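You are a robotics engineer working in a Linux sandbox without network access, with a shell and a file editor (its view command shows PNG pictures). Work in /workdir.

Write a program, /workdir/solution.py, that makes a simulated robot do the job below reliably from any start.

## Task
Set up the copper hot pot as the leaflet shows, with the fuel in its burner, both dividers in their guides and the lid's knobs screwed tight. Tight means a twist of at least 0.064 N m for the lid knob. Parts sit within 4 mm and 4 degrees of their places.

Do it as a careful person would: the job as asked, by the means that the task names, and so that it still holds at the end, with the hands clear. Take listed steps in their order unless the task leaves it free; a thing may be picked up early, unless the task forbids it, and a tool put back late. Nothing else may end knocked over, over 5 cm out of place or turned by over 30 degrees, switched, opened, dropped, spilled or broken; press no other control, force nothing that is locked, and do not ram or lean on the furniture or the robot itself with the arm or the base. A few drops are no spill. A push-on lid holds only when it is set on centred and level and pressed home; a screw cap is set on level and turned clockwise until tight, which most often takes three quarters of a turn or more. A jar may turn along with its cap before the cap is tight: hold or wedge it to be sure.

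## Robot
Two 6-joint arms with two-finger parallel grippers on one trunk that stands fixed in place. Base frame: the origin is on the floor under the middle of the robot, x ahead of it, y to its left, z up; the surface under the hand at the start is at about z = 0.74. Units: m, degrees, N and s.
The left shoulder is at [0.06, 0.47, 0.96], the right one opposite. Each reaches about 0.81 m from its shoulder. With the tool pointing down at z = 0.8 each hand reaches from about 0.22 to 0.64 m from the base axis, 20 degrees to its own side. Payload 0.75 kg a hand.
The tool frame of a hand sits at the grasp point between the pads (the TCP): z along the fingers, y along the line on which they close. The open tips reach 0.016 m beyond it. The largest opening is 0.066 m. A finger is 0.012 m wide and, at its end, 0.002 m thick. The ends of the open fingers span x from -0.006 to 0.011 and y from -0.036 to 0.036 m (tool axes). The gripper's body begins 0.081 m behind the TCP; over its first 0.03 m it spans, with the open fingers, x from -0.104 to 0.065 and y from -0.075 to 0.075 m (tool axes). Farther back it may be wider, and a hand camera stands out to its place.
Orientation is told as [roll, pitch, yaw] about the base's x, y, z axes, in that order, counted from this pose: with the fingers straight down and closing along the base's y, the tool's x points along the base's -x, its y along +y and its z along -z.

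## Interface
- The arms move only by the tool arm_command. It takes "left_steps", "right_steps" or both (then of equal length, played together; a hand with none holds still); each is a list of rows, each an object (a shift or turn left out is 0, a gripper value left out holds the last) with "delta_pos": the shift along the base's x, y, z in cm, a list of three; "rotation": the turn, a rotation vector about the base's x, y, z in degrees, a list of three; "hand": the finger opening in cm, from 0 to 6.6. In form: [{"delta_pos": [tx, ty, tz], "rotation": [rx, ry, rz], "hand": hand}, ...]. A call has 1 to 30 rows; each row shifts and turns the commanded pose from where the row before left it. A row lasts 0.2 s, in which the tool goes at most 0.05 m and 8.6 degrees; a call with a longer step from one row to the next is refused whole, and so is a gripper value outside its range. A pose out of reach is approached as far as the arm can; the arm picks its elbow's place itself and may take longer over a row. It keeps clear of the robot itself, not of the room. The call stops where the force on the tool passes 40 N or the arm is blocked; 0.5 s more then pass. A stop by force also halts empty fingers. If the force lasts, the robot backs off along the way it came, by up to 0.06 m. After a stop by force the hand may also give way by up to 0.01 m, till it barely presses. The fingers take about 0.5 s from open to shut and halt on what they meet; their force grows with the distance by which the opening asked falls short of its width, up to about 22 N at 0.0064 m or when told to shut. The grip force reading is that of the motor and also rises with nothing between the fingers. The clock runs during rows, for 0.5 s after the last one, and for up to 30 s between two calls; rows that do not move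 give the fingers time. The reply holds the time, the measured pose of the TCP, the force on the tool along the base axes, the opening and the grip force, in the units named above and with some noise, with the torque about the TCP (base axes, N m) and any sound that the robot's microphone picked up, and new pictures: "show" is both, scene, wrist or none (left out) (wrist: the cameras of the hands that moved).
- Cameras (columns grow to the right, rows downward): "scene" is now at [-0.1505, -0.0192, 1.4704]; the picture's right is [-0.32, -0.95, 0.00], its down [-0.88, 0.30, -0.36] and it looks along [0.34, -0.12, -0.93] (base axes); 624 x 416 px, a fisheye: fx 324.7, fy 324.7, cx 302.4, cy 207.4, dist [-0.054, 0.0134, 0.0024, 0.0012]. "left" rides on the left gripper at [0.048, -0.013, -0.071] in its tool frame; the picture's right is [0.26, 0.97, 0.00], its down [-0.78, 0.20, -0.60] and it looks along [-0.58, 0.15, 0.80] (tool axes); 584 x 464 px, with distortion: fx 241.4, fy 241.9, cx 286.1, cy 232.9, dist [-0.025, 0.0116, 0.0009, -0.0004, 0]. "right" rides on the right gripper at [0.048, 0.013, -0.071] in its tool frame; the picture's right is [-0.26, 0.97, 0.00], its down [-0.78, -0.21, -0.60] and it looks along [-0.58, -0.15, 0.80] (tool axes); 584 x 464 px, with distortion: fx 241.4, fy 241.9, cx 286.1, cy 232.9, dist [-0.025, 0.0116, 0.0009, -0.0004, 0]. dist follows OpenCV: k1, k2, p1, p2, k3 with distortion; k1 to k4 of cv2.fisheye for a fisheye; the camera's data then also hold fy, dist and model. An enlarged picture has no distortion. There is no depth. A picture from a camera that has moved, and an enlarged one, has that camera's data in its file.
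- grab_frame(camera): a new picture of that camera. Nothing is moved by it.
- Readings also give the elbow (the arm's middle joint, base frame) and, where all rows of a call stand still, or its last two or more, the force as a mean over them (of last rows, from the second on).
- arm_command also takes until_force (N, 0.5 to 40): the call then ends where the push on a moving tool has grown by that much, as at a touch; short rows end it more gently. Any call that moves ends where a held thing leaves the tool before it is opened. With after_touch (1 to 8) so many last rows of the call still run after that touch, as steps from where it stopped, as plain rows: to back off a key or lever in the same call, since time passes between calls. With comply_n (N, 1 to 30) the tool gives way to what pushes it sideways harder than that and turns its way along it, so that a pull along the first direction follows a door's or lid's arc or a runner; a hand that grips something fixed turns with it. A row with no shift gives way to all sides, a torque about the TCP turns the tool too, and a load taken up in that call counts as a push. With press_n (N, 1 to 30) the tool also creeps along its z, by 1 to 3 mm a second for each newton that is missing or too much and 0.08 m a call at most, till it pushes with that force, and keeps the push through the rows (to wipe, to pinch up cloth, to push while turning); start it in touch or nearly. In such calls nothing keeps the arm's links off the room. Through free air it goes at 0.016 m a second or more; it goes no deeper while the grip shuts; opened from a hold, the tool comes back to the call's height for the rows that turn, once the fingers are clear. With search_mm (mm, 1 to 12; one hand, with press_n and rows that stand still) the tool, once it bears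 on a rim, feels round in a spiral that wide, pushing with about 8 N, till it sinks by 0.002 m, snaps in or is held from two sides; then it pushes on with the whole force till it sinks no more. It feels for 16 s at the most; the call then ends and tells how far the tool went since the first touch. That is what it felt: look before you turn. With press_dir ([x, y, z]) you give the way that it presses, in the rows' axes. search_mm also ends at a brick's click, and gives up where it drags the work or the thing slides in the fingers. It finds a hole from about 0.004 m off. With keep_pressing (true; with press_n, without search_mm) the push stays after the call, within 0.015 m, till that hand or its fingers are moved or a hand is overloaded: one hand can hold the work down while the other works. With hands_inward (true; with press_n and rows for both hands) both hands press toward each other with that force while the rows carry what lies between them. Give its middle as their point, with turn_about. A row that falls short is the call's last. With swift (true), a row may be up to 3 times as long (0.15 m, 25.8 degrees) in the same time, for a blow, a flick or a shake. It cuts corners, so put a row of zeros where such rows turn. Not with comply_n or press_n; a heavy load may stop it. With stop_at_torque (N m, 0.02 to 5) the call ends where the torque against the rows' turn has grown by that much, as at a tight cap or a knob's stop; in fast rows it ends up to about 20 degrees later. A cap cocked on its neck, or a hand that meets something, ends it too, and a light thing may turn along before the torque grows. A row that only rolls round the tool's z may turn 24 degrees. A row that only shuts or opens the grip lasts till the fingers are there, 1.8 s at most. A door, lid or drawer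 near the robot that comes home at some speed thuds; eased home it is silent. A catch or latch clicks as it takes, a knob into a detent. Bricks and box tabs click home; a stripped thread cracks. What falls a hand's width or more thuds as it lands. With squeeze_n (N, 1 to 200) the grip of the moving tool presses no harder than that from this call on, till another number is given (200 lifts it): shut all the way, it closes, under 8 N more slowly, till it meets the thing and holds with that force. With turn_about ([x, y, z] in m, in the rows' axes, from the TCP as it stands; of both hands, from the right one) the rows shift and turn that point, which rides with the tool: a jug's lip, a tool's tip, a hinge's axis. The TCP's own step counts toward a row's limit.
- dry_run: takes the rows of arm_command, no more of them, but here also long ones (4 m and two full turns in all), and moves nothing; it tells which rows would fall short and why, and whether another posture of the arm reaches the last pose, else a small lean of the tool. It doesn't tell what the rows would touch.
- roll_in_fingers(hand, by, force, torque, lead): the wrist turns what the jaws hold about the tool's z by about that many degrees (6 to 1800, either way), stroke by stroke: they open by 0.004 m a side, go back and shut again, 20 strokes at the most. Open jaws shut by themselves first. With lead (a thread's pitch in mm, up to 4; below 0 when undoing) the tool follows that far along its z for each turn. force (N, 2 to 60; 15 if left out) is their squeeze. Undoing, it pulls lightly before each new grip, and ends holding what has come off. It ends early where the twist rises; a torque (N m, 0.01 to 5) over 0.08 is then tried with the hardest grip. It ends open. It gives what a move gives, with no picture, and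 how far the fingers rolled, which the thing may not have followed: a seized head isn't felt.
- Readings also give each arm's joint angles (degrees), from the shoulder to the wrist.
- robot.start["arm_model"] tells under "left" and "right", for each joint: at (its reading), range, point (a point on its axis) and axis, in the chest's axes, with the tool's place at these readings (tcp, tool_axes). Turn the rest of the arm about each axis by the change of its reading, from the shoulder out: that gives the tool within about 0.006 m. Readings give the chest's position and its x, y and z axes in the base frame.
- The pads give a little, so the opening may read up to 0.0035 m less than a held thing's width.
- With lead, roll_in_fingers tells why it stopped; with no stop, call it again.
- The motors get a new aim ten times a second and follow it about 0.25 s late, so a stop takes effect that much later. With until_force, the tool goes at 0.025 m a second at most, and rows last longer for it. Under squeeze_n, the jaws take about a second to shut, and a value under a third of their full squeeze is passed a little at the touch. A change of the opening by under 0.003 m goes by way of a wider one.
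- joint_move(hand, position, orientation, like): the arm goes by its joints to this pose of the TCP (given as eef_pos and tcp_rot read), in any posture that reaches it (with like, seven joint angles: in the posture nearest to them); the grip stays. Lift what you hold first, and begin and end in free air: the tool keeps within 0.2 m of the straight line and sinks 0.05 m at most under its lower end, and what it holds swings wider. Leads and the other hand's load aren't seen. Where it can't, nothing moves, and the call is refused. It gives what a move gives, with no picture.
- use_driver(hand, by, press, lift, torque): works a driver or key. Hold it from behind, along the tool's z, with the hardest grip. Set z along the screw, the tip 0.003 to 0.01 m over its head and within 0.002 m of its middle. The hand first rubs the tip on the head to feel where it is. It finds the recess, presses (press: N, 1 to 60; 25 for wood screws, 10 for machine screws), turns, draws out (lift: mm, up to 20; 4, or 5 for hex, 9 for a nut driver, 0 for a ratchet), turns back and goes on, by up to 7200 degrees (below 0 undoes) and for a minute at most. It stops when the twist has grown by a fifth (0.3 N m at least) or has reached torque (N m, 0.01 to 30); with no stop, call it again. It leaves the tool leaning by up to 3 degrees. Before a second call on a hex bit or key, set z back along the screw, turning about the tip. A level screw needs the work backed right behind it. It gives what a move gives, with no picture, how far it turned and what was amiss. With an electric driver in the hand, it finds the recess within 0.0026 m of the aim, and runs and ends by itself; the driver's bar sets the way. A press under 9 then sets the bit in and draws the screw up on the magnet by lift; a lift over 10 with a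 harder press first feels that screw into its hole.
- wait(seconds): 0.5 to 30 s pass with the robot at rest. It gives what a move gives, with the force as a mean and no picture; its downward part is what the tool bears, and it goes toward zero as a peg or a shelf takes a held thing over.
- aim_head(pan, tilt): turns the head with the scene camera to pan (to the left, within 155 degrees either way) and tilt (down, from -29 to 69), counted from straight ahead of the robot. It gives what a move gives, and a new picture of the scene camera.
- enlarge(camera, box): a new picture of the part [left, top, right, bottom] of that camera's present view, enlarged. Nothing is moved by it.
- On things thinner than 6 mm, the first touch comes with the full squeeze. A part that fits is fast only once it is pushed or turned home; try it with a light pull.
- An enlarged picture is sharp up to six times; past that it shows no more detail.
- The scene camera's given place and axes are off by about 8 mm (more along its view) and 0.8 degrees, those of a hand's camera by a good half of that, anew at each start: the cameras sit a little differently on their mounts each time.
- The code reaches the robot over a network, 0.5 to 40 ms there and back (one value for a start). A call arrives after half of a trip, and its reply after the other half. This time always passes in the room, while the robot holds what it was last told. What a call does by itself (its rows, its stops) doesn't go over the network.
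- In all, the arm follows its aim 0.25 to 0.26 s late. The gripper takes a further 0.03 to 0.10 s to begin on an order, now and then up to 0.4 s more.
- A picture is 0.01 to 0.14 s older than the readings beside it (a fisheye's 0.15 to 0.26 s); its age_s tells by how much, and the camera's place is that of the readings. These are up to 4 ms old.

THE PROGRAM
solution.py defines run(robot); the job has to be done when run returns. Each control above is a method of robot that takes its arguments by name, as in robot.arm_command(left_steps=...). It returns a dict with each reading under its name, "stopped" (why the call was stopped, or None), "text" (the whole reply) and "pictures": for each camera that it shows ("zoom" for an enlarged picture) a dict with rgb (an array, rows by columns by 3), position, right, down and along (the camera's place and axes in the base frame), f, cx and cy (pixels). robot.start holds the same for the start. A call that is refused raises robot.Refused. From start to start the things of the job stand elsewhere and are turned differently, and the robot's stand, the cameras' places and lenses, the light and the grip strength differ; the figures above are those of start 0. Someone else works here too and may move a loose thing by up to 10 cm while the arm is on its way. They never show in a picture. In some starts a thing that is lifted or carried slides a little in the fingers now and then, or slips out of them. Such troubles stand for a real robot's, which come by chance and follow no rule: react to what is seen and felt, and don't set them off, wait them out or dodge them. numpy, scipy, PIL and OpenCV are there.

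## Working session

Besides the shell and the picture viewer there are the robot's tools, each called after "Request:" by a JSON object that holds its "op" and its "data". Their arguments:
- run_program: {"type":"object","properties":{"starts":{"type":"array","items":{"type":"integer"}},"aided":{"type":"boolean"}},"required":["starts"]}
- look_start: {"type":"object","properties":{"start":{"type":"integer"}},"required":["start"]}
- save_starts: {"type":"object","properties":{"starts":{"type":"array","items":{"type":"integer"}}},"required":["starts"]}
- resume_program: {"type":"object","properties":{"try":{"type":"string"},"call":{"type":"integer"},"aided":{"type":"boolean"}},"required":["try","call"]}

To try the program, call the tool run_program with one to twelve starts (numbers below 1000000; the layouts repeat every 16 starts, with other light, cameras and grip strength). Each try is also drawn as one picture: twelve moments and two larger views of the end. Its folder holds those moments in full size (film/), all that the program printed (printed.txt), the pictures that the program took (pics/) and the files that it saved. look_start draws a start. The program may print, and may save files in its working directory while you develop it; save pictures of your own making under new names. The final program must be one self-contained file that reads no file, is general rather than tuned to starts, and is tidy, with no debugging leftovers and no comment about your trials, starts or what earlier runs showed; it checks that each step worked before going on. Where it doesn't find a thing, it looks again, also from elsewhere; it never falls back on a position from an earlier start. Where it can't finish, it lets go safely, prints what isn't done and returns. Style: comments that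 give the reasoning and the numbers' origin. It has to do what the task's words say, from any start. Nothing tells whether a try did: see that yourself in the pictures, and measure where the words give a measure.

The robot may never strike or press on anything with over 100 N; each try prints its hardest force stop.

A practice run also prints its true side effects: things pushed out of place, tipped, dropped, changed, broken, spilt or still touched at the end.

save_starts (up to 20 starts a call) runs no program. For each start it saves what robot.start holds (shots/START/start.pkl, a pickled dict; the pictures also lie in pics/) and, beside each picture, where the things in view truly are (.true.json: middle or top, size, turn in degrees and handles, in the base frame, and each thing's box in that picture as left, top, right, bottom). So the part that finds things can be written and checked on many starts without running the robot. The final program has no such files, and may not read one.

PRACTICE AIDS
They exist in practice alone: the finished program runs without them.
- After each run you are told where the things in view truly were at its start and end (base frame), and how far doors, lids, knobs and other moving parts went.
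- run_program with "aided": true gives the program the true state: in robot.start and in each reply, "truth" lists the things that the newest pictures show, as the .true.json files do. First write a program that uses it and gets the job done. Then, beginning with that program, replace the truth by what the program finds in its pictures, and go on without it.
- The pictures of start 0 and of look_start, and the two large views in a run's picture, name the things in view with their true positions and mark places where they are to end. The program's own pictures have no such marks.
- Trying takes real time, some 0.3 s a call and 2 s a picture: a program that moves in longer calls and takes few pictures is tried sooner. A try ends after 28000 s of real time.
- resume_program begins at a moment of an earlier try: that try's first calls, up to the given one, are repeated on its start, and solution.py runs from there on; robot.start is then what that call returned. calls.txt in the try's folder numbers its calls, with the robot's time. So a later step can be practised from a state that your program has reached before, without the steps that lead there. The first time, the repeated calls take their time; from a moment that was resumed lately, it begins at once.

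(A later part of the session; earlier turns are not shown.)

```bash
cd /workdir && cat src/50_table.py
```

```text
# ---------------------------------------------------------------- the map of the table

AREA = np.array([[0.14, -0.70], [0.92, 0.76]])    # corners of what the arms reach, and a bit more
# At its true pose 0.5 to 0.9 of a part's outline lies on edges; at a wrong one 0.05 to 0.4.
GONE, SEEN, SURE = 0.28, 0.46, 0.62
CELL = 0.06    # within a square this wide, a part looks much the same


def cells_over(low, high, cell):
    return [np.array([x, y, TABLE]) for x in np.arange(low[0] + cell / 2, high[0], cell)
            for y in np.arange(low[1] + cell / 2, high[1], cell)]


class Table:
    """Where everything is. The head stays still, so its camera ties the map together;
    each picture from a hand tells where that hand truly is among the things."""

    def __init__(self, robot, arms):
        self.robot, self.arms = robot, arms
        self.parts = [Part(kind, np.eye(4)) for kind in LEAFLET_ORDER]
        for part in self.parts:
            part.lost = True
        self.trays, self.furniture, self.edge = [], [PLATE], None
        robot.aim_head(pan=0, tilt=52)    # this puts the whole table in the middle of the picture
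        picture = robot.grab_frame(camera="scene")["pictures"]["scene"]
        self.head = Body(told_pose(picture))
        self.wide_view = View(picture, self.head, np.eye(4))

    def part(self, kind):
        return next(p for p in self.parts if p.kind is kind)

    @property
    def known(self):
        return [p for p in self.parts if not p.lost]

    @property
    def stack(self):
        return [p for p in self.parts if p.seated]

    @property
    def racks(self):
        return [thing for thing in self.furniture if thing.kind is RACK]

    @property
    def screens(self):
        """Everything that can hide something else."""
        return [body for arm in self.arms for body in [arm.hand] + arm.limbs] + self.known + self.furniture

    def obstacles(self, but=None):
        return [b for b in self.known + self.furniture + self.trays if b is not but]

    def into_trays(self, place):
        """How far a place lies inside a tray's outline; negative outside."""
        return max((TRAY_HALF - np.abs(apply(inverse(t.T), place)[:2])).min() for t in self.trays) if self.trays else -1

    def into_table(self, place):
        return cv2.pointPolygonTest(self.edge, (float(place[0]), float(place[1])), True)

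    def floor_at(self, place):
        return np.array([place[0], place[1], TABLE + TRAY_FLOOR * (self.into_trays(place) > 0)])

    # -- the head's camera

    def zoom(self, middle, size):
        corner = np.clip(np.round(middle - size / 2), 0, self.wide_view.size - size).astype(int)
        box = [*corner.tolist(), *(corner + size).tolist()]
        picture = self.robot.enlarge(camera="scene", box=box)["pictures"]["zoom"]
        return View(picture, self.head, inverse(told_pose(self.wide_view.picture)) @ told_pose(picture))

    def close_up(self, point):
        return self.zoom(self.wide_view.project(point), 104)

    def finder(self, low, high):
        """Photograph an area in tiles of 124 pixels, which are enlarged five times."""
        pixels = self.wide_view.project(np.array(cells_over(low, high, 0.02)))
        first, last = pixels.min(0) - 5, pixels.max(0) + 5
        counts = np.ceil((last - first) / 118).astype(int)
        tiles = [self.zoom(first + (last - first) * (np.array(index) + 0.5) / counts, 124)
                 for index in np.ndindex(*counts)]
        return Finder(overhead(tiles, low, high))

    def find_furniture(self, finder):
        """The table's edge; and the trays, the rack and the leaflet, which all face the robot."""
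        marble = finder.patches("marble", lambda points: ~PLATE.hides(points - [8 * MM, 0, 0], self.head.at))
        self.edge = cv2.convexHull(marble[:, :2].astype(np.float32))
        self.trays, self.furniture = [], [PLATE]
        turns = [rot_z(a * DEG) for a in range(-21, 22, 3)]
        for tray in finder.guesses(TRAY, turns, cells_over(*AREA, 0.2), 0.2, 10 * MM, 30):
            if len(self.trays) < 2 and all(length(tray.at - other.at) > 0.3 for other in self.trays):
                if finder.refine(tray, [], (14, 8, 4, 2), tilt=0.1) > 0.15:
                    self.trays.append(tray)
        on_trays = [self.floor_at(c) for c in cells_over(*AREA, 0.07) if self.into_trays(c) > 0]
        # The leaflet is full of lines, so it is looked for only beside the near corners of its white.
        paper = finder.patches("paper", lambda points: (points[:, 0] > 0.5) & (points[:, 1] > marble[:, 1].min() + 0.05))
        by_paper = [paper[(paper @ [-1, side, 0]).argmax()] - [0, side * 0.21, 0] for side in (-1, 1) if len(paper)]
        for kind, cells, cell in ((LEAFLET, by_paper, 0.07), (RACK, on_trays, 0.09)):
            fits = [(finder.refine(guess, [], (8, 4, 2), tilt=0.1), guess)
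                    for guess in finder.guesses(kind, turns, cells, cell, 3 * MM)]
            self.furniture += [Part(kind, thing.T) for match, thing in sorted(fits, key=lambda f: -f[0])[:1]
                               if match > 0.25]

    def candidates(self, finder, kind, cells):
        """Fitted poses of a kind of part standing upright, each with how well it fits."""
        if kind is DIVIDER:    # their mirror-like faces show less well than others
            slots = [Part(kind, rack.T @ slot) for rack in self.racks for slot in RACK_SLOTS]
            return [(finder.refine(guess, self.screens, colour=False) + 0.1, guess) for guess in slots]
        fits = []
        for guess in finder.guesses(kind, [np.eye(3)], [self.floor_at(cell) for cell in cells], CELL, count=8):
            if all(length(guess.centre - other.centre) > 4 * MM for _, other in fits):
                guess.T = pose(self.floor_at(guess.centre))
                if kind in (POT, LID):
                    finder.refine(guess, self.screens, (6, 4, 2))
                    finder.turn_to_fit(guess)
                fits.append((finder.refine(guess, self.screens, (5, 3, 2, 1.5)), guess))
        return fits

    def fallen_candidates(self, finder, kind, cells):
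        """Fitted poses of a kind of part lying any way, on the table or on other things.
        One picture tells no depth, so each guess is slid along its line of sight till it lands."""
        relief, fits = Relief(self.obstacles()), []
        places = [self.floor_at(cell) for cell in cells]
        for cell in cells:
            spots = np.array(cells_over(cell - CELL / 2, cell + CELL / 2, CELL / 6))
            rise = np.percentile(relief.grown[relief.cells(spots), 0], 70) - TABLE
            places += [cell + rise * UP] * bool(rise > 35 * MM)
        for guess in finder.guesses(kind, stances(kind), places, CELL, 2.5 * MM, count=20):
            ray = unit(guess.centre - finder.view.T[:3, 3])
            poses = [shifted(guess.T, far * ray) for far in np.arange(-0.06, 0.06, 1.5 * MM)]
            sunk = np.array([relief.lifts(apply(T, kind.skin))[0] > relief.CELL for T in poses])
            for landing in np.nonzero(sunk[1:] & ~sunk[:-1])[0]:
                part = Part(kind, poses[landing])
                if kind in (POT, LID):
                    finder.refine(part, self.screens, (6, 4, 2), tilt=5)
                    finder.turn_to_fit(part)
                fits.append((finder.refine(part, self.screens, (5, 3, 2, 1.5), tilt=5) - 0.05, part))
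        return fits

    def is_clear(self, guess):
        return all(overlap(guess, other) < 5 * MM and length(guess.centre - other.centre) > 10 * MM
                   for other in self.known)

    def recognise(self, finder):
        """Look for the lost parts, standing upright; the large ones first, since their
        rings and holes look like the small ones."""
        for large in (True, False):
            kinds = dict.fromkeys(p.kind for p in self.parts if p.lost and (p.kind.radius > 0.05) == large)
            fits = [fit for kind in kinds for fit in self.candidates(finder, kind, cells_over(*AREA, CELL))]
            for match, guess in sorted(fits, key=lambda fit: -fit[0]):
                part = next((p for p in self.parts if p.lost and p.kind is guess.kind), None)
                if part and match > SEEN and self.is_clear(guess):
                    part.put(guess.T)
                    part.lost = False

    def whereabouts(self, finder, kind, cells):
        """The few poses in these cells at which a lost part may be; first the one that explains most edges."""
        fits = [fit for fit in self.candidates(finder, kind, cells) if self.is_clear(fit[1])]
        if all(match < SURE for match, _ in fits):
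            fits += self.fallen_candidates(finder, kind, cells)
        best = []
        for match, guess in sorted(fits, key=lambda fit: (GONE - fit[0]) * len(Outline(finder.view, fit[1]))):
            if match > GONE + 0.08 and all(length(guess.at - other.at) > 8 * MM for other in best):
                best.append(guess)
        return [guess.T for guess in best[:3]]

    def level_head(self, view):
        """Correct the told pose of the head's camera: the parts stand level on a known height."""
        beliefs = [Belief(self.head, spread((1, 1, 12), (1.5, 1.5, 0.1)))]
        for part in self.known:
            T = resting(part.kind, rot_z(yaw_of(part.T)), self.floor_at(part.at))
            beliefs.append(Belief(part, spread((50, 50, 0.5), (0.5, 0.5, 3)), T))
        fit_poses([(view, p) for p in self.known], beliefs, self.screens, (4, 3, 2, 1.5, 1))
        for part in self.known:
            part.anchor = part.T

    def survey(self):
        """Make the map, in two rounds, since the first only serves to level the camera."""
        finder = self.finder(*AREA)
        for _ in range(2):
            for part in self.parts:
                part.lost = True
            self.find_furniture(finder)
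            self.recognise(finder)
            if self.known:
                self.level_head(finder.view)
        for arm in self.arms:
            arm.wall = self.edge[:, 0, 1].max()

    def is_missing(self, part, view, least):
        """Whether a part should be in plain view, and yet less than this share of it shows."""
        outline = Outline(view, part, self.screens, gap=2)
        return len(outline) > 0.4 * len(Outline(view, part, gap=2, border=-999)) + 8 and outline.match() < least

    def follow_stack(self, view):
        """What is built so far sways within its clearances, and the pot turns easily on its stand.
        The large parts are measured; the small and the hidden ones go along with them."""
        moves = {None: np.eye(4)}
        for part in self.stack:
            before = part.anchor
            part.put(moves.get(part.kind.on, moves[None]) @ before)
            if part.kind.radius > 0.07 and self.is_missing(part, view, SURE + 0.08):
                self.locate_loose(part, [view], may_lean=False)
                shown = self.shown(part, [view]) > SEEN
                part.put(shifted(part.anchor, shown * (part.at - part.anchor[:3, 3]) * [1, 1, 0]))
            if part.kind is POT:
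                fittings = Body(part.T, part.solids[1:], part.middle, part.span)
                outline = Outline(view, fittings, self.screens, gap=2)
                if len(outline) > 40 and outline.match() < SEEN:
                    fittings.T = likely_poses([outline], [part.T @ pose(0, rot_z(a * DEG / 4)) for a in range(-60, 61)])[0]
                    if self.shown(fittings, [view]) > max(outline.match(), GONE):
                        part.put(fittings.T)
            moves[part.kind] = part.T @ inverse(before)

    def update(self):
        """Check the map against new pictures, since things get pushed and someone may move them.
        What is built so far is followed as one piece; a loose part that does not show becomes doubtful."""
        wide = View(self.robot.grab_frame(camera="scene")["pictures"]["scene"], self.head, np.eye(4))
        top = [part for part in self.stack if part.kind.radius > 0.05][-1:]
        gone = [part for part in self.known if (part in top or not part.seated)
                and self.is_missing(part, wide, SEEN - 0.06) and self.is_missing(part, self.close_up(part.centre), GONE + 0.04)]
        for part in gone:
            part.doubtful = not part.seated
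            if part.seated:
                finder = self.finder(*AREA)
                outlines = outlines_of([(finder.view, p) for p in self.stack], self.stack)
                columns, rows = likely_shifts(outlines, 0.11 / finder.pixel, 1)[0]
                for p in self.stack:
                    p.T = shifted(p.anchor, -finder.pixel * np.array([rows, columns, 0]))
                found = self.shown(part, [finder.view]) > GONE + 0.04
                for p in self.stack:
                    p.put(p.T if found else p.anchor)
                self.follow_stack(finder.view)

    # -- the hands' cameras

    def locate_hand(self, arm, view, marks):
        """Set the hand's pose so that its picture shows the marks where the map has them.
        Tells the covariance, or None where too little is in sight."""
        hand, doubt = arm.hand, arm.doubt()
        belief, root = Belief(hand, doubt), np.linalg.cholesky(doubt)
        outlines = outlines_of([(view, mark) for mark in marks], self.screens, 7)
        if not outlines:
            return None
        pairs = [(view, o.body) for o in outlines]
        points = np.vstack([apply(o.body.T, o.points) for o in outlines])
        middle, slopes = view.project(points).mean(0), []
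        for twist in root.T:
            hand.T = nudged(belief.T, 0.01 * twist)
            slopes.append((view.project(points).mean(0) - middle) / 0.01)
        reach = min(3.5 * np.linalg.norm(slopes, 2), 70)
        best = (4.0, belief.T, None)
        for offset in likely_shifts(outlines, reach, 3 if reach < 35 else 5):
            hand.T = nudged(belief.T, root @ (offset @ np.linalg.pinv(slopes)))
            covariance = fit_poses(pairs, [belief], self.screens, (7, 5, 3, 2, 1.2)[2 * (reach < 35):])[hand]
            outlines = outlines_of(pairs, self.screens)
            best = max(best, (evidence(outlines) - length(belief.misses()) ** 2 / 2, hand.T, covariance),
                       key=lambda b: b[0])
            if best[0] > 25 and matched(outlines) > SURE:
                break
        hand.T = best[1]
        return best[2]

    def refit(self, views, beliefs, guesses):
        """Fit the part of the first belief: where it is expected, and unless that fits well, at the
        likeliest of the guesses too. Keeps the best fit, and tells how well it matches."""
        own, part = beliefs[0], beliefs[0].body
        pairs, expected = [(view, part) for view in views], own.T
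        first = {belief.body: belief.body.T for belief in beliefs}

        def starts():
            yield expected, (2, 1.4, 1)
            yield expected, (6, 4, 2.5, 1.5, 1)
            for body, T in first.items():
                body.T = T
            outlines = outlines_of(pairs, self.screens)
            for T in likely_poses(outlines, guesses()) if outlines else ():
                yield expected @ inverse(first[part]) @ T, (3, 2, 1.4, 1)

        best = (-np.inf,)
        for tries, (own.T, slacks) in enumerate(starts()):
            for body, T in first.items():
                body.T = T
            part.T = own.expected
            fit_poses(pairs, beliefs, self.screens, slacks)
            outlines = outlines_of(pairs, self.screens)
            score = evidence(outlines) - min(tries, 2) - sum(length(b.misses()) ** 2 / 2 for b in beliefs)
            if score > best[0] and (not tries or matched(outlines) > SEEN):
                best = score, matched(outlines), {body: body.T for body in first}
            if all(outline.match() > SURE for outline in outlines):
                break
        for body, T in best[2].items():
            body.T = T
        return best[1]

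    def locate_held(self, arm, views, doubt):
        """A part may slide along the pads or pivot between them."""
        part, hand = arm.held, arm.hand
        part.T = hand.T @ arm.hold
        pivot = hand.T @ pose(TIP)
        frame, offset = shifted(pivot, -part.at), inverse(pivot) @ part.T

        def slides():
            return [pivot @ pose([x * MM, 0, z * MM], rot_y(a * DEG)) @ offset
                    for x in range(-8, 9, 2) for z in range(-6, 13, 2) for a in range(-21, 22, 3)]

        beliefs = [Belief(part, spread((2.5, 0.5, 2.5), (1.5, 4, 1.5), frame), parent=hand), Belief(hand, doubt)]
        if self.refit(views, beliefs, slides) < GONE:
            hand.T = beliefs[1].T
            part.T = hand.T @ arm.hold
        return Belief(part, spread((1.5, 0.4, 1.5), (1, 2, 1), frame), parent=hand)

    def locate_loose(self, part, views, may_lean):
        """A part may have been nudged. One just set down may also have caught on a rim, and one
        that only the head has seen may be nearer or farther."""
        T, kind = part.T, part.kind
        starts = [T @ pose(0, rot_z(a * DEG)) for a in ((0,) if kind.is_round else (0, -4, 4, -8, 8))]
        if may_lean:
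            starts += [shifted(T, 7 * MM * UP)] + [nudged(T, np.r_[0, 0, rise, turn[:3, 0] * rise / kind.radius])
                                                   for rise in (2 * MM, 4 * MM) for turn in TURNS[::4]]

        def nudges():
            poses = [shifted(start, [x * MM, y * MM, 0]) for start in starts
                     for x in range(-14, 15, 2) for y in range(-14, 15, 2)]
            ray = unit(T[:3, 3] - self.head.at)
            return poses + [shifted(T, far * MM * ray) for far in range(-30, 31, 2) if may_lean]

        lean = 2 if tilt_of(T) < 5 * DEG else 5
        doubt = spread(3, (lean, lean, 4)) if may_lean else spread((3, 3, 0.4), (0.4, 0.4, 4))
        self.refit(views, [Belief(part, doubt)], nudges)
        return Belief(part, doubt)

    def locate_studs(self, views):
        """The lid's turn shows only in its studs. Their edges are too short to count for much, but they
        are grey, and copper has a third as much blue as red; so their circle is scanned for a ridge of blue."""
        lid, angles, score = self.part(LID), np.arange(-30, 30.1, 0.25) * DEG, 0
        screens = [Body(b.T, b.solids[:1], b.middle, b.span) if b is lid else b for b in self.screens]
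        for view, turn in itertools.product(views, TURNS[::12]):
            points = apply(lid.T @ turn, [rot_z(a) @ KNOB.seat + z * MM * UP for a in angles for z in (3, 5.5, 8)])
            pixels = view.project(points)
            hidden = np.any([body.hides(points, view.T[:3, 3]) for body in screens], 0) | ~view.shows(pixels)
            red, _, blue = sample(view.image, pixels).T
            grey = ndimage.gaussian_filter1d((blue - red / 3).reshape(-1, 3), 4, 0) / (np.percentile(red, 80) + 1)
            ridge = grey[20:-20] - np.maximum(grey[:-40], grey[40:])
            in_sight = ~ndimage.maximum_filter1d(hidden.reshape(-1, 3), 13, 0)[20:-20]
            score = score + (ridge.clip(0) * in_sight).mean(1) ** 2
        if score.max() > 0.18 ** 2:    # a stud gives 0.2 to 0.6, a glint under 0.1
            turn = pose(0, rot_z(angles[20 + score.argmax()]))
            lid.T = lid.T @ turn
            lid.anchor = lid.anchor @ pose(0, rot_z(yaw_of(inverse(lid.anchor) @ lid.T)))

    def locate_turns(self, views):
        """Screwing drags the lid round on the pot. The pot's turn shows in its handles, the lid's in its knobs."""
        pot, lid = self.part(POT), self.part(LID)
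        fit_poses([(view, pot) for view in views], [Belief(pot, spread(0.7, (0.2, 0.2, 2)))], self.screens)
        pot.put(pose(pot.anchor[:3, 3], rot_z(yaw_of(pot.T))))
        knobs = [part for part in self.stack if part.kind is KNOB]
        for knob in knobs:
            ring = [pose(lid.at + rot_z(a * DEG) @ (knob.at - lid.at), knob.T[:3, :3]) for a in range(-60, 61)]
            self.refit(views, [Belief(knob, spread((2, 2, 1), 0.4))], ring.copy)
            knob.put(knob.T)
        across = apply(inverse(lid.T), knobs[0].at) - apply(inverse(lid.T), (knobs + [lid])[1].at)
        lid.put(lid.T @ pose(0, rot_z(wrapped(np.arctan2(-across[0], across[1]), np.pi))))

    def sits_at(self, part, seat, views):
        """Whether a part, just fitted freely to the views, is at its seat, or fits them about as well
        when it is held level and at the seat's height."""
        def is_near():
            off = twist_between(seat, part.T)
            return length(off[:2]) < 4 * MM and abs(off[2]) + part.kind.radius * length(off[3:5]) < 3 * MM

        pairs, free = [(view, part) for view in views], part.T
        plainly = is_near() and self.shown(part, views) > SEEN
        needed = max(0.6 * evidence(outlines_of(pairs, self.screens)), 2)
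        part.T = shifted(seat, plainly * (part.at - seat[:3, 3]) * [0.5, 0.5, 0])
        fit_poses(pairs, [Belief(part, spread((1, 1, 0.1), (0.1, 0.1, 2)), seat)], self.screens, (4, 2.5, 1.5, 1))
        if not is_near() or evidence(outlines_of(pairs, self.screens)) < needed:
            part.T = free
        return plainly or part.T is not free

    def look(self, arm, target=None, with_head=False, doubtful=False):
        """Measure the hand, what it holds and the parts near it against each other.
        The target is searched for round its place on the map; if `doubtful`, also raised or leaning."""
        views = [arm.view()]
        if with_head:
            views.append(self.close_up((2 * target.centre + (arm.held or target).centre) / 3))
            self.follow_stack(views[1])
        free = [arm.held] * bool(arm.held) + [target] * bool(doubtful)
        marks = [p for p in self.known + self.racks if p not in free and length(p.at - arm.hand.at) < 0.4]
        beliefs = [Belief(arm.hand, arm.doubt())]
        located = self.locate_hand(arm, views[0], marks)
        if arm.held:
            doubt = arm.doubt() if located is None else located + spread(0.5, 0.1)
            beliefs.append(self.locate_held(arm, views, doubt))
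        if doubtful:
            beliefs.append(self.locate_loose(target, views, may_lean=True))
        elif target and not target.seated and self.shown(target, views) < SURE:
            self.locate_loose(target, views, may_lean=False)
            if length(target.at - target.anchor[:3, 3]) > 2.5 * MM:
                target.put(target.T)
        pairs = [(o.view, o.body) for o in outlines_of(itertools.product(views, marks), self.screens)
                 if evidence([o]) > 1.5 + 0.03 * len(o) or (o.body is target and not target.seated)]
        seen = dict.fromkeys(body for _, body in pairs)
        for part in marks:
            if part in seen:
                sway = 0.8 if part.seated else 1.2
                beliefs.append(Belief(part, spread((sway, sway, 0.4), (0.4, 0.4, 1.5)), part.anchor))
            elif part.seated:
                part.T = part.anchor
        pairs += itertools.product(views, free)
        covariance = fit_poses(pairs, beliefs, self.screens, (2, 1.4, 1))[arm.hand]
        if self.part(LID) in (arm.held, target):
            self.locate_studs(views)
        if arm.held:
            arm.hold = inverse(arm.hand.T) @ arm.held.T
        if located is not None or (with_head and arm.held):
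            arm.learn(covariance)
        arm.note(arm.reply)
        return views

    def shown(self, part, views):
        """How well the best of the views shows a part where the map has it."""
        return max((o.match() for o in outlines_of([(v, part) for v in views], self.screens) if len(o) > 15), default=0)

    def make_sure(self, part, views):
        """In the hand's shadow a part may not show; then the head's camera is asked."""
        if self.shown(part, views) < GONE + 0.08 and self.shown(part, [self.close_up(part.centre)]) < SEEN:
            part.doubtful = True
            raise Trouble(f"the {part.kind.name} is not where it was")
```

```bash
cd /workdir && cat src/70_handling.py
```

```text
# ---------------------------------------------------------------- picking and placing

STROKE = 70 * DEG    # the fingers have this much room to turn a knob beside the chimney


class Goal:
    """A pose for a part: on the table, or riding on the part `parent`.
    depth, play and drop are as for a Kind."""

    def __init__(self, T, parent=None, free=True, depth=0.0, play=6 * MM, drop=0.0):
        self.parent, self.depth, self.play, self.drop = parent, depth, play, drop
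        self.free = free    # the part may be turned any way about its axis
        self.local = inverse(parent.T) @ T if parent else T

    @property
    def T(self):
        return self.parent.T @ self.local if self.parent else self.local


def way_out(part, tool):
    """The direction in which open fingers slide off a part, and how far it is till they are clear."""
    out = unit(UP - tool[:3, 1] * tool[2, 1])
    return out, ((apply(part.T, part.kind.skin) - apply(tool, TIP)) @ out).max()


class Hands:
    """The arms at work. Every approach is made in stages, with a look after each."""

    def __init__(self, table):
        self.table, self.arms = table, table.arms

    def go(self, arm, goal, opening=None):
        """Take the hand to `goal`, or to as low over it as is safe, and set the fingers there."""
        poses = route(arm, self.table, goal, max(arm.opening, opening or 0))
        arm.glide(*poses, step=(26 if arm.held else 40) * MM, opening=opening)

    def rest(self, but=None):
        for arm in self.arms:
            if arm is not but and not arm.is_resting:
                self.go(arm, arm.true_pose(arm.rest))
                if not arm.aim_is_exact:
                    arm.jump(arm.rest)

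    def travel(self, arm, goal, opening=None):
        self.rest(but=arm)
        self.go(arm, goal, opening)

    def calibrate(self, arm):
        """Look at the table from five postures, to learn the errors of the arm's readings."""
        for x, y, z, yaw, tilt in ((0.30, 0.40, 0.96, -10, -10), (0.36, 0.30, 0.94, -70, -10),
                                   (0.33, 0.10, 0.92, -10, 0), (0.38, 0.04, 0.92, -50, 20),
                                   (0.38, 0.20, 0.94, 50, 0)):
            self.travel(arm, tool_pose([x, y * arm.sign, z], yaw * arm.sign * DEG, tilt * DEG))
            self.table.look(arm)
        if len(arm.sightings) < 3:
            raise Trouble(f"the {arm.side} hand's camera does not recognise the table")

    def inspect(self, part, doubtful=True):
        """Look at a part with a hand's camera and the head's together."""
        arm, T = viewpoint(self.arms, self.table, part)
        self.travel(arm, T, WIDE_OPEN)
        return self.table.look(arm, part, with_head=True, doubtful=doubtful)

    def reach_round(self, arm, part, grasp):
        """Bring the open fingers round a part."""
        table = self.table
        out, top = way_out(part, part.T @ grasp.T)

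        def over(height):
            return shifted(part.T @ grasp.T, height * out)

        self.travel(arm, over(top + 35 * MM), grasp.opening)
        table.make_sure(part, table.look(arm, part))
        arm.glide(over(top + 7 * MM))
        table.make_sure(part, table.look(arm, part))
        arm.settle(over(top + 6 * MM), across=1, up=3, turn=1.5)
        arm.glide(over(1.5 * MM), step=4 * MM)
        table.look(arm, part)
        arm.settle(over(0), across=0.7, up=0.9, turn=0.8)
        if length(apply(arm.hand.T, TIP) - apply(over(0), TIP)) > 3.5 * MM:
            raise Trouble(f"the fingers do not get round the {part.kind.name}")

    def take_hold(self, arm, part, grasp):
        kind = part.kind
        part.doubtful = True    # until it has been set down and looked at
        self.reach_round(arm, part, grasp)
        if kind is DIVIDER and tilt_of(part.T) > 80 * DEG:    # it lies so flat that the tips must touch the ground
            self.touch_down(arm, shifted(arm.hand.T, -2 * MM * UP))
            arm.relax()
        arm.grip(0, squeeze_n=200)
        if abs(arm.opening - grasp.width) > min(3 * MM, 0.6 * grasp.width):
            arm.grip(grasp.opening)
            raise Trouble(f"the fingers missed the {kind.name}")
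        hold = inverse(arm.hand.T) @ part.T
        arm.held, arm.hold = part, shifted(hold, -apply(hold @ grasp.T, TIP) * [0, 1, 0])    # the pads centre it
        arm.grasp, part.seated = grasp, False

    def holds(self, arm):
        return arm.opening > 0.4 * arm.grasp.width

    def check_hold(self, arm):
        if not self.holds(arm):
            raise Trouble(f"the {arm.held.kind.name} has slipped out of the fingers")

    def pick(self, arm, part, grasp):
        self.take_hold(arm, part, grasp)
        arm.load, arm.picked_at = part.kind.weight, arm.hand.T
        arm.glide(shifted(arm.hand.T, 20 * MM * UP), step=4 * MM)
        self.check_hold(arm)
        self.table.look(arm)

    def let_go(self, arm):
        """Take the strain off the arm, open the fingers and draw them up past the part."""
        part = arm.held
        arm.held, arm.load = None, 0.0
        arm.relax()
        arm.grip(arm.grasp.opening)
        out, top = way_out(part, arm.hand.T)
        arm.glide(shifted(arm.hand.T, (top + 15 * MM) * out), step=5 * MM)

    def touch_down(self, arm, T):
        """Lower the hand to T, and on in steps of 3 mm (about 3 N) till it no longer follows."""
        for beyond in (1.5, 4.5, 7.5):
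            before = arm.hand.at[2]
            arm.glide(shifted(T, -beyond * MM * UP), step=2.5 * MM, touching=True)
            behind = (arm.hand.at[2] - T[2, 3]) / MM + beyond
            if behind > 6 or (behind > 2.5 and before - arm.hand.at[2] < 1.2 * MM):
                break

    def best_turn(self, arm, relief, goal):
        """The easiest turn in which the held part can be set down at a goal, or None."""
        turns = TURNS if goal.free else TURNS[::12]
        T, grasp = shifted(goal.T, (goal.drop + 3 * MM) * UP), Grasp(inverse(arm.hold), arm.grasp.width)
        prices = [effort(arm, relief, arm.held.kind, T @ turn, grasp, GIVE / 2) for turn in turns]
        return turns[int(np.argmin(prices))] if min(prices) < np.inf else None

    def lower(self, arm, goal):
        """Carry the held part to a goal and lower it in; the fingers keep their hold."""
        part, table = arm.held, self.table
        kind, depth, play = part.kind, goal.depth, goal.play
        turn = self.best_turn(arm, Relief(table.obstacles(but=part)), goal)
        if turn is None:
            raise Trouble(f"the {kind.name} cannot be set down as it is held")

        def over(height, aside=0.0):
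            return shifted(goal.T @ pose([0, aside, 0]) @ turn @ inverse(arm.hold), height * UP)

        def look():
            self.check_hold(arm)
            table.look(arm, goal.parent, with_head=goal.parent is not None)

        def line_up(height, aside=0.0):
            arm.glide(over(height, aside), step=5 * MM)
            for _ in range(4):
                look()
                miss = twist_between(part.T, over(height, aside) @ arm.hold)
                if length(miss[:2]) < play / 3 and length(miss[3:5 if goal.free else 6]) < 1.3 * DEG:
                    break
                arm.settle(over(height, aside), play / 4 / MM, up=1.5, turn=0.8, point=arm.hold[:3, 3], pulses=8)

        self.travel(arm, over(depth + 15 * MM))
        look()
        if kind is LID and goal.parent:    # its collar passes the chimney's bead from 42 to 23 mm up
            line_up(47 * MM)
            line_up(33 * MM)
        for aside in (0, 0, 0.7 * play, -0.7 * play):
            line_up(depth + 3.5 * MM, aside)
            entered = max(depth - 8 * MM, goal.drop)
            if entered > 5 * MM:    # a deep seat is tried with its first stretch
                arm.glide(over(entered, aside), step=2 * MM, touching=True)
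            else:
                self.touch_down(arm, over(0, aside))
            look()
            if part.at[2] - goal.T[2, 3] < depth - 3.5 * MM or not depth:
                break
        else:
            raise Trouble(f"the {kind.name} does not go in")
        if entered > 5 * MM and not goal.drop:
            self.touch_down(arm, over(0, aside))

    def place(self, arm, goal):
        part = arm.held
        self.lower(arm, goal)
        self.let_go(arm)
        upright = aligned(part.T, UP, goal.T[:3, 2])
        part.put(shifted(upright, (goal.T[2, 3] - part.at[2]) * UP))

    def put_back(self, arm):
        """Set a part down where it was taken from, however it now hangs in the fingers."""
        part = arm.held
        was, now = (apply(T, part.kind.skin)[:, 2].min() for T in (part.anchor, arm.picked_at @ arm.hold))
        T = shifted(arm.picked_at, max(was - now, 0) * UP)
        self.travel(arm, shifted(T, 15 * MM * UP))
        arm.glide(shifted(T, 5 * MM * UP), step=5 * MM)
        self.touch_down(arm, T)
        self.let_go(arm)

    def drag(self, arm, part, grasp, shift):
        """Pull a heavy part over the table. The soft arm trails, so it is sent on by as much."""
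        self.take_hold(arm, part, grasp)
        end, lead = shifted(arm.hand.T, shift), 0.0
        try:
            for _ in range(4):
                arm.glide(shifted(end, min(lead, 25 * MM) * unit(shift)), step=4 * MM, touching=True)
                behind = (end[:3, 3] - arm.hand.at) @ unit(shift)
                if behind < 3 * MM:
                    break
                lead += 0.7 * behind
        finally:
            part.put(pose(self.table.floor_at(part.at), rot_z(yaw_of(part.T))))
            self.let_go(arm)

    # -- the knobs

    def reach_knob(self, knob):
        """Bring a hand round a knob on its stud, with the wrist's axis on the knob's and the
        fingers closing past the chimney, not toward it."""
        out = knob.at - self.table.part(LID).at
        knob.put(pose(knob.at, rot_z(np.arctan2(out[1], out[0]))))
        relief = Relief(self.table.obstacles(but=knob))
        # The tips go 7 mm over the lid, so that the wide part of the pads meets the knob's head.
        ways = [turn @ pose((7 * MM + TIP[2]) * UP, FINGERS_DOWN) for turn in TURNS[::12]]

        def price(arm, way):
            ends = [knob.T @ way @ pose(0, rot_z(side * STROKE / 2)) for side in (-1, 1)]
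            blocked = relief.lifts(arm_skin(arm, knob.T @ way))[0] > 0
            return np.inf if blocked else sum(arm.strain(T, GIVE / 2) for T in ends)

        arm, way = min(itertools.product(self.arms, ways), key=lambda option: price(*option))
        if price(arm, way) == np.inf:
            raise Trouble("no hand can get at the lid knob from above")
        self.reach_round(arm, knob, Grasp(way, KNOB.width))
        return arm

    def leave_knob(self, arm):
        arm.grip(KNOB.width + 13 * MM)
        arm.glide(shifted(arm.hand.T, 30 * MM * UP), step=5 * MM)

    def screw(self, knob):
        """Turn a knob clockwise, stroke by stroke.

        It runs down in three turns under a light grip, which leaves the lid in peace; the wrist's
        own friction is learnt meanwhile. Then the full grip is used: it slips at about 0.15 N m, which
        is tight and does the thread no harm. That drags the lid round, so it ends as soon as it is felt.
        """
        arm = self.reach_knob(knob)
        middle, roll = arm.aim, np.eye(6)[5]

        def stroke(squeeze, angles):
            arm.play([middle + angles[0] * roll])
            arm.grip(0, rows=1, squeeze_n=squeeze)
            twists = []
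            for angle in angles[1:]:
                arm.play([middle + angle * roll])
                twists.append(-np.dot(arm.reply[arm.side + "_torque"], arm.hand.T[:3, 2]) - friction)
                if len(twists) > 2 and np.mean(twists[-3:]) > 1.8 * TIGHT:
                    break
            missed = abs(arm.opening - KNOB.width) > 3 * MM
            arm.grip(KNOB.width + 7 * MM, rows=1)
            if missed:
                knob.doubtful = True
                raise Trouble("the fingers came off the lid knob")
            return np.mean(twists[-3:])

        arm.grip(KNOB.width + 7 * MM, rows=1)
        friction, count, knob.threaded = 0.0, 6 if knob.threaded else 16, True
        friction = np.mean([stroke(4, [-STROKE / 2, STROKE / 2]) for _ in range(count)][:13])
        tight = any(stroke(22, np.arange(-14, 29, 7) * DEG) > 1.3 * TIGHT for _ in range(20))
        arm.play([middle])
        self.leave_knob(arm)
        if not tight:
            knob.doubtful = True
            raise Trouble("the lid knob does not get tight")

    def push_knob(self, knob, turn):
        """Turn the lid by one of its knobs. The hand turns along and grips too lightly to undo it."""
        arm = self.reach_knob(knob)
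        arm.grip(0, squeeze_n=5)
        end = turn @ arm.hand.T
        arm.glide(end, step=MM, touching=True)
        arm.settle(end, across=0.5, up=3, turn=2, pulses=6)
        arm.relax()
        self.leave_knob(arm)
```

```bash
cd /workdir && cat src/80_job.py
```

```text
# ---------------------------------------------------------------- the job

PATIENCE = 8    # so many failures with one part, and the job is given up


class Job:
    def __init__(self, table, hands):
        self.table, self.hands, self.arms = table, hands, table.arms
        self.base, self.site = table.part(BASE), table.part(BASE).at
        self.lid_is_square, self.searches = False, 0

    # -- where things go

    def choose_site(self):
        """Where to build. Upright fingers reach 0.55 m from the shoulder, and the left hand needs
        them for the far divider and knob; the right hand reaches 0.62 m with little lean.
        The base is pulled no farther than that calls for."""
        table, start, best = self.table, self.base.at, (np.inf, self.base.at)
        least = min(-table.into_trays(start) - MM, BASE.radius + 6 * MM)
        for site in [start] + cells_over(start[:2] - [0.33, 0.15], start[:2] + [0.06, 0.15], 6 * MM):
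            left, right = (length((site - arm.shoulder)[:2]) for arm in self.arms)
            price = (length(site - start) / 0.1 + 0.3 * (site is not start)
                     + (max(left - 0.495, 0) / 0.01) ** 2 + (max(right - 0.59, 0) / 0.04) ** 2
                     + (max(BASE.radius + 6 * MM - table.into_table(site), 0) / 0.008) ** 2)
            if price < best[0] and all(-table.into_trays(p) >= least for p in np.linspace(start, site, 12)):
                best = min(best, (price + 0.5 * len(self.in_the_way(site)), site), key=lambda b: b[0])
        return best[1]

    def from_track(self, place, site):
        """How far a place is from the base's way to the site."""
        return length((np.linspace(self.base.at, site, 30) - place)[:, :2]).min() - BASE.radius

    def in_the_way(self, site):
        ahead = unit(site - self.base.at)
        return [p for p in self.table.known if p is not self.base and (p.centre - self.base.at)[:2] @ ahead[:2] > 0
                and self.from_track(p.centre, site) < p.kind.radius + 8 * MM]

    def seats(self, kind, parent):
        """The places of a kind of part on the part under it."""
        if kind is POT:    # turned so that dividers and knobs are equally far for the left arm
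            axes = rot_z(self.arms[0].bearing(parent.at) - 45 * DEG - yaw_of(parent.T))
            return [parent.T @ pose(kind.seat, axes)]
        if kind is LID:    # screwing the knobs on will drag it back clockwise
            return [parent.T @ pose(kind.seat, rot_z(2 * DEG))]
        return [parent.T @ turn @ pose(kind.seat) for turn in TURNS[::24 // LEAFLET_ORDER.count(kind)]]

    def scene_when_due(self, part):
        """The part that this one goes on, and all else that will stand about when its turn comes."""
        earlier = LEAFLET_ORDER[:LEAFLET_ORDER.index(part.kind)]
        stack = {BASE: self.base if self.base.seated else Part(BASE, pose(self.site))}
        for kind in earlier[1:]:
            real = self.table.part(kind)
            stack[kind] = real if real.seated else Part(kind, self.seats(kind, stack[kind.on])[0])
        others = [b for b in self.table.obstacles(but=part) if b.kind not in earlier]
        return stack[part.kind.on], Relief(others + list(stack.values()))

    def free_seat(self, part, parent):
        """Of two seats the farther comes first, while the way to it is open."""
        taken = [p.at for p in self.table.known if p.kind is part.kind and p.seated and p is not part]
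        free = [T for T in self.seats(part.kind, parent) if all(length(T[:3, 3] - at) > 0.03 for at in taken)]
        T = max(free, key=lambda T: T[0, 3] + (length(T[:3, 3] - part.at) < 0.02))
        kind = part.kind
        return Goal(T, parent, kind.is_round, kind.depth, kind.play, kind.drop)

    def free_places(self, part, relief):
        """Flat, open places on the table and trays, clear of the base's way; handy ones first."""
        table, kind, places = self.table, part.kind, []

        def price(place):
            reach = min(length((place - arm.shoulder)[:2]) for arm in self.arms)
            return (length((place - part.at)[:2]) + 2 * max(reach - 0.48, 0) + 2 * max(0.33 - reach, 0)
                    + 3 * max(0.18 - length(place - self.site), 0) * (kind not in (CUP, FUEL, RING)))

        for place in sorted(cells_over(*AREA, 0.02), key=price):
            if (table.into_table(place) > kind.radius + 25 * MM
                    and self.from_track(place, self.site) > kind.radius + 20 * MM
                    and all(length(place - other) > 45 * MM for other in places)
                    and relief.is_clear_round(kind.skin + table.floor_at(place))):
                places.append(place)
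                yield table.floor_at(place)

    def stops(self, part, relief):
        """Where a part can be left standing; a divider only in its rack."""
        if part.kind is not DIVIDER:
            return (Goal(pose(place)) for place in self.free_places(part, relief))
        return (Goal(rack.T @ slot, rack, free=False, depth=RACK.height, play=DIVIDER.play)
                for rack, slot in itertools.product(self.table.racks, RACK_SLOTS)
                if all(p is part or length(p.at - (rack.T @ slot)[:3, 3]) > 20 * MM for p in self.table.known))

    # -- how they get there

    def plan_carrying(self, part, must_move):
        """The next move of a standing part, priced with its whole way. The goal is its seat,
        or a stop where it can be taken up again, by either hand, more easily."""
        kind, planner = part.kind, Planner(self.arms, part, grasps(part.kind))
        parent, later = self.scene_when_due(part)
        seat = self.free_seat(part, parent)
        targets = [(seat, planner.efforts(later, shifted(seat.T, (kind.drop + MM) * UP)))]
        if kind is KNOB:    # only upright fingers can screw it on; leaning ones can leave it on the lid
            targets[0][1][:, 1:] = np.inf
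            for turn in TURNS[3::6]:
                stop = Goal(parent.T @ turn @ pose(KNOB.seat), parent)
                there = planner.efforts(later, stop.T)
                targets.append((stop, there + planner.best(there, targets[:1]).price + 1))
        move = planner.best(planner.efforts(later, part.T), [] if must_move else targets)
        if move.price > min(places.min() for _, places in targets) + EASY:
            now = Relief(self.table.obstacles(but=part))
            picks = planner.efforts(now, part.T)
            for tried, stop in enumerate(self.stops(part, now) if picks.min() < np.inf else (), 1):
                onward = planner.best(planner.efforts(later, stop.T), targets).price
                onward += 2 + 3 * length(stop.T[:3, 3] - part.at)
                move = cheapest(move, planner.best(picks, [(stop, planner.efforts(now, stop.T) + onward)]))
                if tried >= (8 if move.arm else 40):
                    break
        return move

    def plan_righting(self, part):
        """The next move of a part that has fallen over. Near the table a hand can tip it by little more
        than a right angle. Where that will not do, it is first laid on its side, turned so that the next
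        move stands it up; the ring and the cap instead drop on their feet from a slant. As a last resort
        it is just taken to where there is more room."""
        kind, planner = part.kind, Planner(self.arms, part, side_grasps(part.kind))
        relief = Relief(self.table.obstacles(but=part))
        picks = planner.efforts(relief, part.T)
        targets = [(stop, planner.efforts(relief, stop.T)) for stop in itertools.islice(self.stops(part, relief), 12)]
        move, slants = planner.best(picks, targets), (45, 70) if kind in (RING, CAP) else (90,)
        for tried, place in enumerate(self.free_places(part, relief) if picks.min() < np.inf else ()):
            if move.price < 4 * EASY or tried >= (5 if move.arm else 20):
                break
            for turn, tilt in itertools.product(TURNS[::2], slants + (tilt_of(part.T) / DEG,) * (tried > 2)):
                T = resting(kind, turn[:3, :3] @ rot([tilt * DEG, 0, 0]), place)
                if relief.is_clear_round(apply(T, kind.skin)):
                    there = planner.efforts(relief, T)
                    onward = 50 if tilt not in slants else tilt / 10 if tilt < 90 else planner.best(there, targets).price
                    move = cheapest(move, planner.best(picks, [(Goal(T, free=kind.is_round), there + onward + EASY)]))
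        return move

    def plan(self, part, must_move=False):
        """A leaning part is taken like a standing one where the fingers get at it."""
        tilt = tilt_of(part.T) * bool(part.kind.girth)
        move = self.plan_carrying(part, must_move) if tilt < 50 * DEG else self.plan_righting(part)
        if not move.arm and tilt > 5 * DEG:
            move = self.plan_righting(part) if tilt < 50 * DEG else self.plan_carrying(part, must_move)
        if not move.arm:
            raise Trouble(f"no hand can get the {part.kind.name} to its place")
        return move

    def carry(self, part, move):
        self.hands.pick(move.arm, part, move.grasp)
        self.hands.place(move.arm, move.goal)

    def pull_base(self):
        """Pull the base one stretch toward the site, by the leading point of its outer ring;
        held anywhere else it swivels."""
        base, ways = self.base, grasps(BASE)
        relief, shift = Relief(self.table.obstacles(but=base)), (self.site - base.at) * [1, 1, 0]
        base.T = base.anchor = pose(base.at, rot_z(np.arctan2(shift[1], shift[0]) - 90 * DEG))
        pulls = []
        for stretch in (0.11, 0.07, 0.04):
            pull = shift / np.ceil(length(shift) / stretch)
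            for arm, way, turn in itertools.product(self.arms, ways, (0, 1, -1)):
                price = max(effort(arm, relief, BASE, shifted(base.T, s * pull) @ TURNS[turn], way)
                            for s in np.linspace(0, 1, 6))
                pulls.append((price + abs(turn) - 20 * length(pull), arm, way.turned(TURNS[turn]), pull))
        price, arm, grasp, pull = min(pulls, key=lambda p: p[0])
        if price == np.inf:
            raise Trouble("no hand can pull the base within reach")
        self.hands.drag(arm, base, grasp, pull)

    # -- checking

    def check(self, part):
        """Take a close look at a part, and note whether it is in its place. It is lost unless
        both cameras show it.

        Each seat leaves 1 mm of clearance all round, so a part is either well within 4 mm and
        4 degrees, or it has caught on a rim and stands 5 mm or more too high on one side.
        """
        kind, table = part.kind, self.table
        part.doubtful = False
        if part.threaded:
            return self.lid_twist()
        part.seated = part.lost = False
        try:
            views = self.hands.inspect(part)
        except Trouble:
            part.lost = True
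            raise
        if kind.on and table.part(kind.on).seated:
            seat = min(self.seats(kind, table.part(kind.on)), key=lambda T: length(T[:3, 3] - part.at))
            turn = yaw_of(part.T) - yaw_of(seat)
            turn -= wrapped(turn, np.pi) * (kind is DIVIDER)
            seat = seat @ pose(2.4 * MM * UP * (kind is KNOB), rot_z(turn))    # a knob's thread holds it up
            if length(seat[:3, 3] - part.at) < 25 * MM and (kind is not LID or abs(wrapped(turn, np.pi)) < 4 * DEG):
                part.seated = table.sits_at(part, seat, views)
        outlines = outlines_of([(view, part) for view in views], table.screens)
        floor = table.floor_at(part.at)
        if part.seated:
            part.T = pose([*part.at[:2], seat[2, 3]], rot_z(yaw_of(part.T)))
        elif (matched(outlines) < SEEN - 0.04 or table.shown(part, views[:1]) < GONE
              or any(len(o) > 25 and o.match() < GONE for o in outlines)):
            part.lost = True
        elif abs(part.at[2] - floor[2]) + kind.radius * tilt_of(part.T) < 2.5 * MM and kind is not DIVIDER:
            part.T = pose(floor, rot_z(yaw_of(part.T)))
        part.put(part.T)

    def lid_twist(self):
        """Measure by how much the lid is turned against the pot."""
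        table, lid = self.table, self.table.part(LID)
        views = self.hands.inspect(lid, doubtful=False)
        table.locate_turns(views)
        for knob in table.stack:
            if knob.kind is KNOB and not knob.tight and table.shown(knob, views) < GONE + 0.04:
                knob.seated, knob.threaded, knob.lost = False, False, True
        return wrapped(yaw_of(lid.T) - yaw_of(table.part(POT).T), np.pi)

    def square_lid(self):
        """Turn the lid till its knobs stand at right angles to the pot's handles, as in the leaflet."""
        lid, knobs = self.table.part(LID), [p for p in self.table.parts if p.kind is KNOB]
        for allowed in (1.2, 1.5, 2, 2.5, 3):
            twist = self.lid_twist()
            if abs(twist) < allowed * DEG:
                self.lid_is_square = True
                return
            back = lid.T @ pose(0, rot_z(-twist)) @ inverse(lid.T)
            knob = min(knobs, key=lambda k: length(k.at - self.arms[0].shoulder))
            self.hands.push_knob(knob, back)
            for part in knobs + [lid]:
                part.put(back @ part.T)
        raise Trouble("the lid stays turned against the pot")

    # -- when something has gone wrong

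    def peeks(self, cells):
        """Pictures from the hands, which also see behind things, each with the cells to search in it."""
        while cells:
            spot = Part(BASE, pose(cells[0]))
            spot.failures = self.searches
            near = [cell for cell in cells if length(cell - cells[0]) < 0.11]
            cells = [cell for cell in cells if length(cell - cells[0]) >= 0.11]
            with contextlib.suppress(OutOfReach):
                arm, T = viewpoint(self.arms, self.table, spot, higher=50 * MM)
                self.hands.travel(arm, T, WIDE_OPEN)
                yield Finder(overhead(self.table.look(arm), spot.at[:2] - 0.25, spot.at[:2] + 0.25)), near

    def lookouts(self, last):
        """Pictures to search and the cells to search in them, in widening rings round the place `last`.
        The hands look where the head cannot see, and in the end everywhere."""
        table, self.searches = self.table, self.searches + 1
        self.hands.rest()
        cells = np.array(sorted((c for c in cells_over(*AREA, CELL) if table.into_table(c) > -CELL / 2),
                                key=lambda cell: length(cell - last)))
        corners = (cells[:, None] + np.array(cells_over([-CELL / 2] * 2, [CELL / 2] * 2, CELL / 3)) * [1, 1, 0] + 15 * MM * UP)
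        behind = np.any([body.hides(corners.reshape(-1, 3), table.head.at) for body in table.known + [PLATE]], 0)
        hidden = behind.reshape(len(cells), -1).any(1) & (length(cells - self.base.at) > BASE.radius)
        finder = table.finder(*AREA)
        for ring in np.split(np.arange(len(cells)), [16, 50, 120]):
            yield finder, cells[ring]
            yield from self.peeks(list(cells[ring][hidden[ring]]))
        yield from self.peeks(list(cells))

    def search(self, part):
        """Find a part that has been moved or has fallen, maybe right into its place."""
        table, kind, last = self.table, part.kind, part.T
        if kind.on and table.part(kind.on).seated:
            seat = self.free_seat(part, table.part(kind.on)).T
            if length((seat - last)[:2, 3]) < 25 * MM:
                part.put(pose(seat[:3, 3], rot_z(yaw_of(last))))
                self.check(part)
        for finder, cells in self.lookouts(last[:3, 3]) if part.lost else ():
            finder.overlook(table.known + table.racks, table.screens)
            for T in table.whereabouts(finder, kind, cells):
                part.put(T)
                self.check(part)
                if not part.lost:
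                    return
        if part.lost:
            part.put(last)
            part.failures += PATIENCE // 2
            raise Trouble(f"the {kind.name} is nowhere to be seen")

    def empty_hand(self, arm):
        """Set down whatever the hand still holds, and take it out of the way."""
        hands, part = self.hands, arm.held
        if part and hands.holds(arm):
            relief = Relief(self.table.obstacles(but=part))
            goals = itertools.islice(self.stops(part, relief), 12)
            goal = next((g for g in goals if hands.best_turn(arm, relief, g) is not None), None)
            with contextlib.suppress(Trouble):
                if goal:
                    hands.place(arm, goal)
        if arm.held and hands.holds(arm):
            with contextlib.suppress(Trouble):
                hands.put_back(arm)
        if arm.held:
            hands.let_go(arm)
            hands.rest()
            part.doubtful, part.lost = False, True

    def clear_hands(self):
        for arm in self.arms:
            self.empty_hand(arm)
        self.hands.rest()

    # -- the order of the work

    def step(self, part):
        """Do the next thing that leads to this part being in its place."""
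        if part is self.base:
            self.site = self.choose_site()
            if length((self.site - part.at)[:2]) < 8 * MM:
                part.seated = True
            elif blockers := self.in_the_way(self.site):
                self.carry(blockers[0], self.plan(blockers[0], must_move=True))
            else:
                self.pull_base()
        elif part.seated:
            self.hands.screw(part)
            part.tight = True
            part.put(shifted(part.T, (self.table.part(LID).at[2] + KNOB.seat[2] - part.at[2]) * UP))
            if not all(p.tight for p in self.table.parts if p.kind is KNOB):
                self.lid_twist()
        elif part.kind is PIPE and not self.lid_is_square:
            self.square_lid()
        else:
            if part.kind is STAND:    # from here on the hot pot is tall: clear away what it would shut in
                for late in self.table.known:
                    if late.kind in (KNOB, PIPE, CAP):
                        move = self.plan_carrying(late, must_move=False)
                        if move.arm and not move.goal.parent:
                            return self.carry(late, move)
            self.carry(part, self.plan(part))

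    def work(self):
        """Go through the leaflet. Whatever was touched is checked before the next step, and the map
        is kept up to date; after any trouble the hands are emptied first."""
        parts, troubled, stale = self.table.parts, False, True
        while due := next((p for p in parts if not p.done), None):
            try:
                if troubled:
                    self.clear_hands()
                    troubled = False
                elif doubtful := next((p for p in parts if p.doubtful), None):
                    self.check(doubtful)
                elif stale:
                    self.table.update()
                    stale = False
                elif lost := next((p for p in parts if p.lost and (p is due or not p.failures)), None):
                    self.search(lost)
                else:
                    due.steps, stale = due.steps + 1, True
                    self.step(due)
            except Trouble as trouble:
                print(f"Trouble: {trouble}.")
                troubled = stale = True
                due.failures += 1
                due.doubtful = not due.lost
            if due.failures > PATIENCE or due.steps > 2 * PATIENCE:
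                break
        for _ in range(2):
            with contextlib.suppress(Trouble):
                self.clear_hands()
        return [part for part in parts if not part.done]


def prepare(robot):
    arms = [Arm(robot, side) for side in ("left", "right")]
    for arm in arms:
        arm.jump(arm.rest)
    table = Table(robot, arms)
    table.survey()
    hands = Hands(table)
    for arm in arms[::-1]:
        hands.calibrate(arm)
    return Job(table, hands)


def run(robot):
    try:
        left_over = [part.kind for part in prepare(robot).work()]
    except Trouble as trouble:
        print(f"Trouble: {trouble}.")
        left_over = LEAFLET_ORDER
    if left_over:
        print("Not done:", ", ".join(kind.name for kind in left_over))
    else:
        print("The hot pot is set up.")
```

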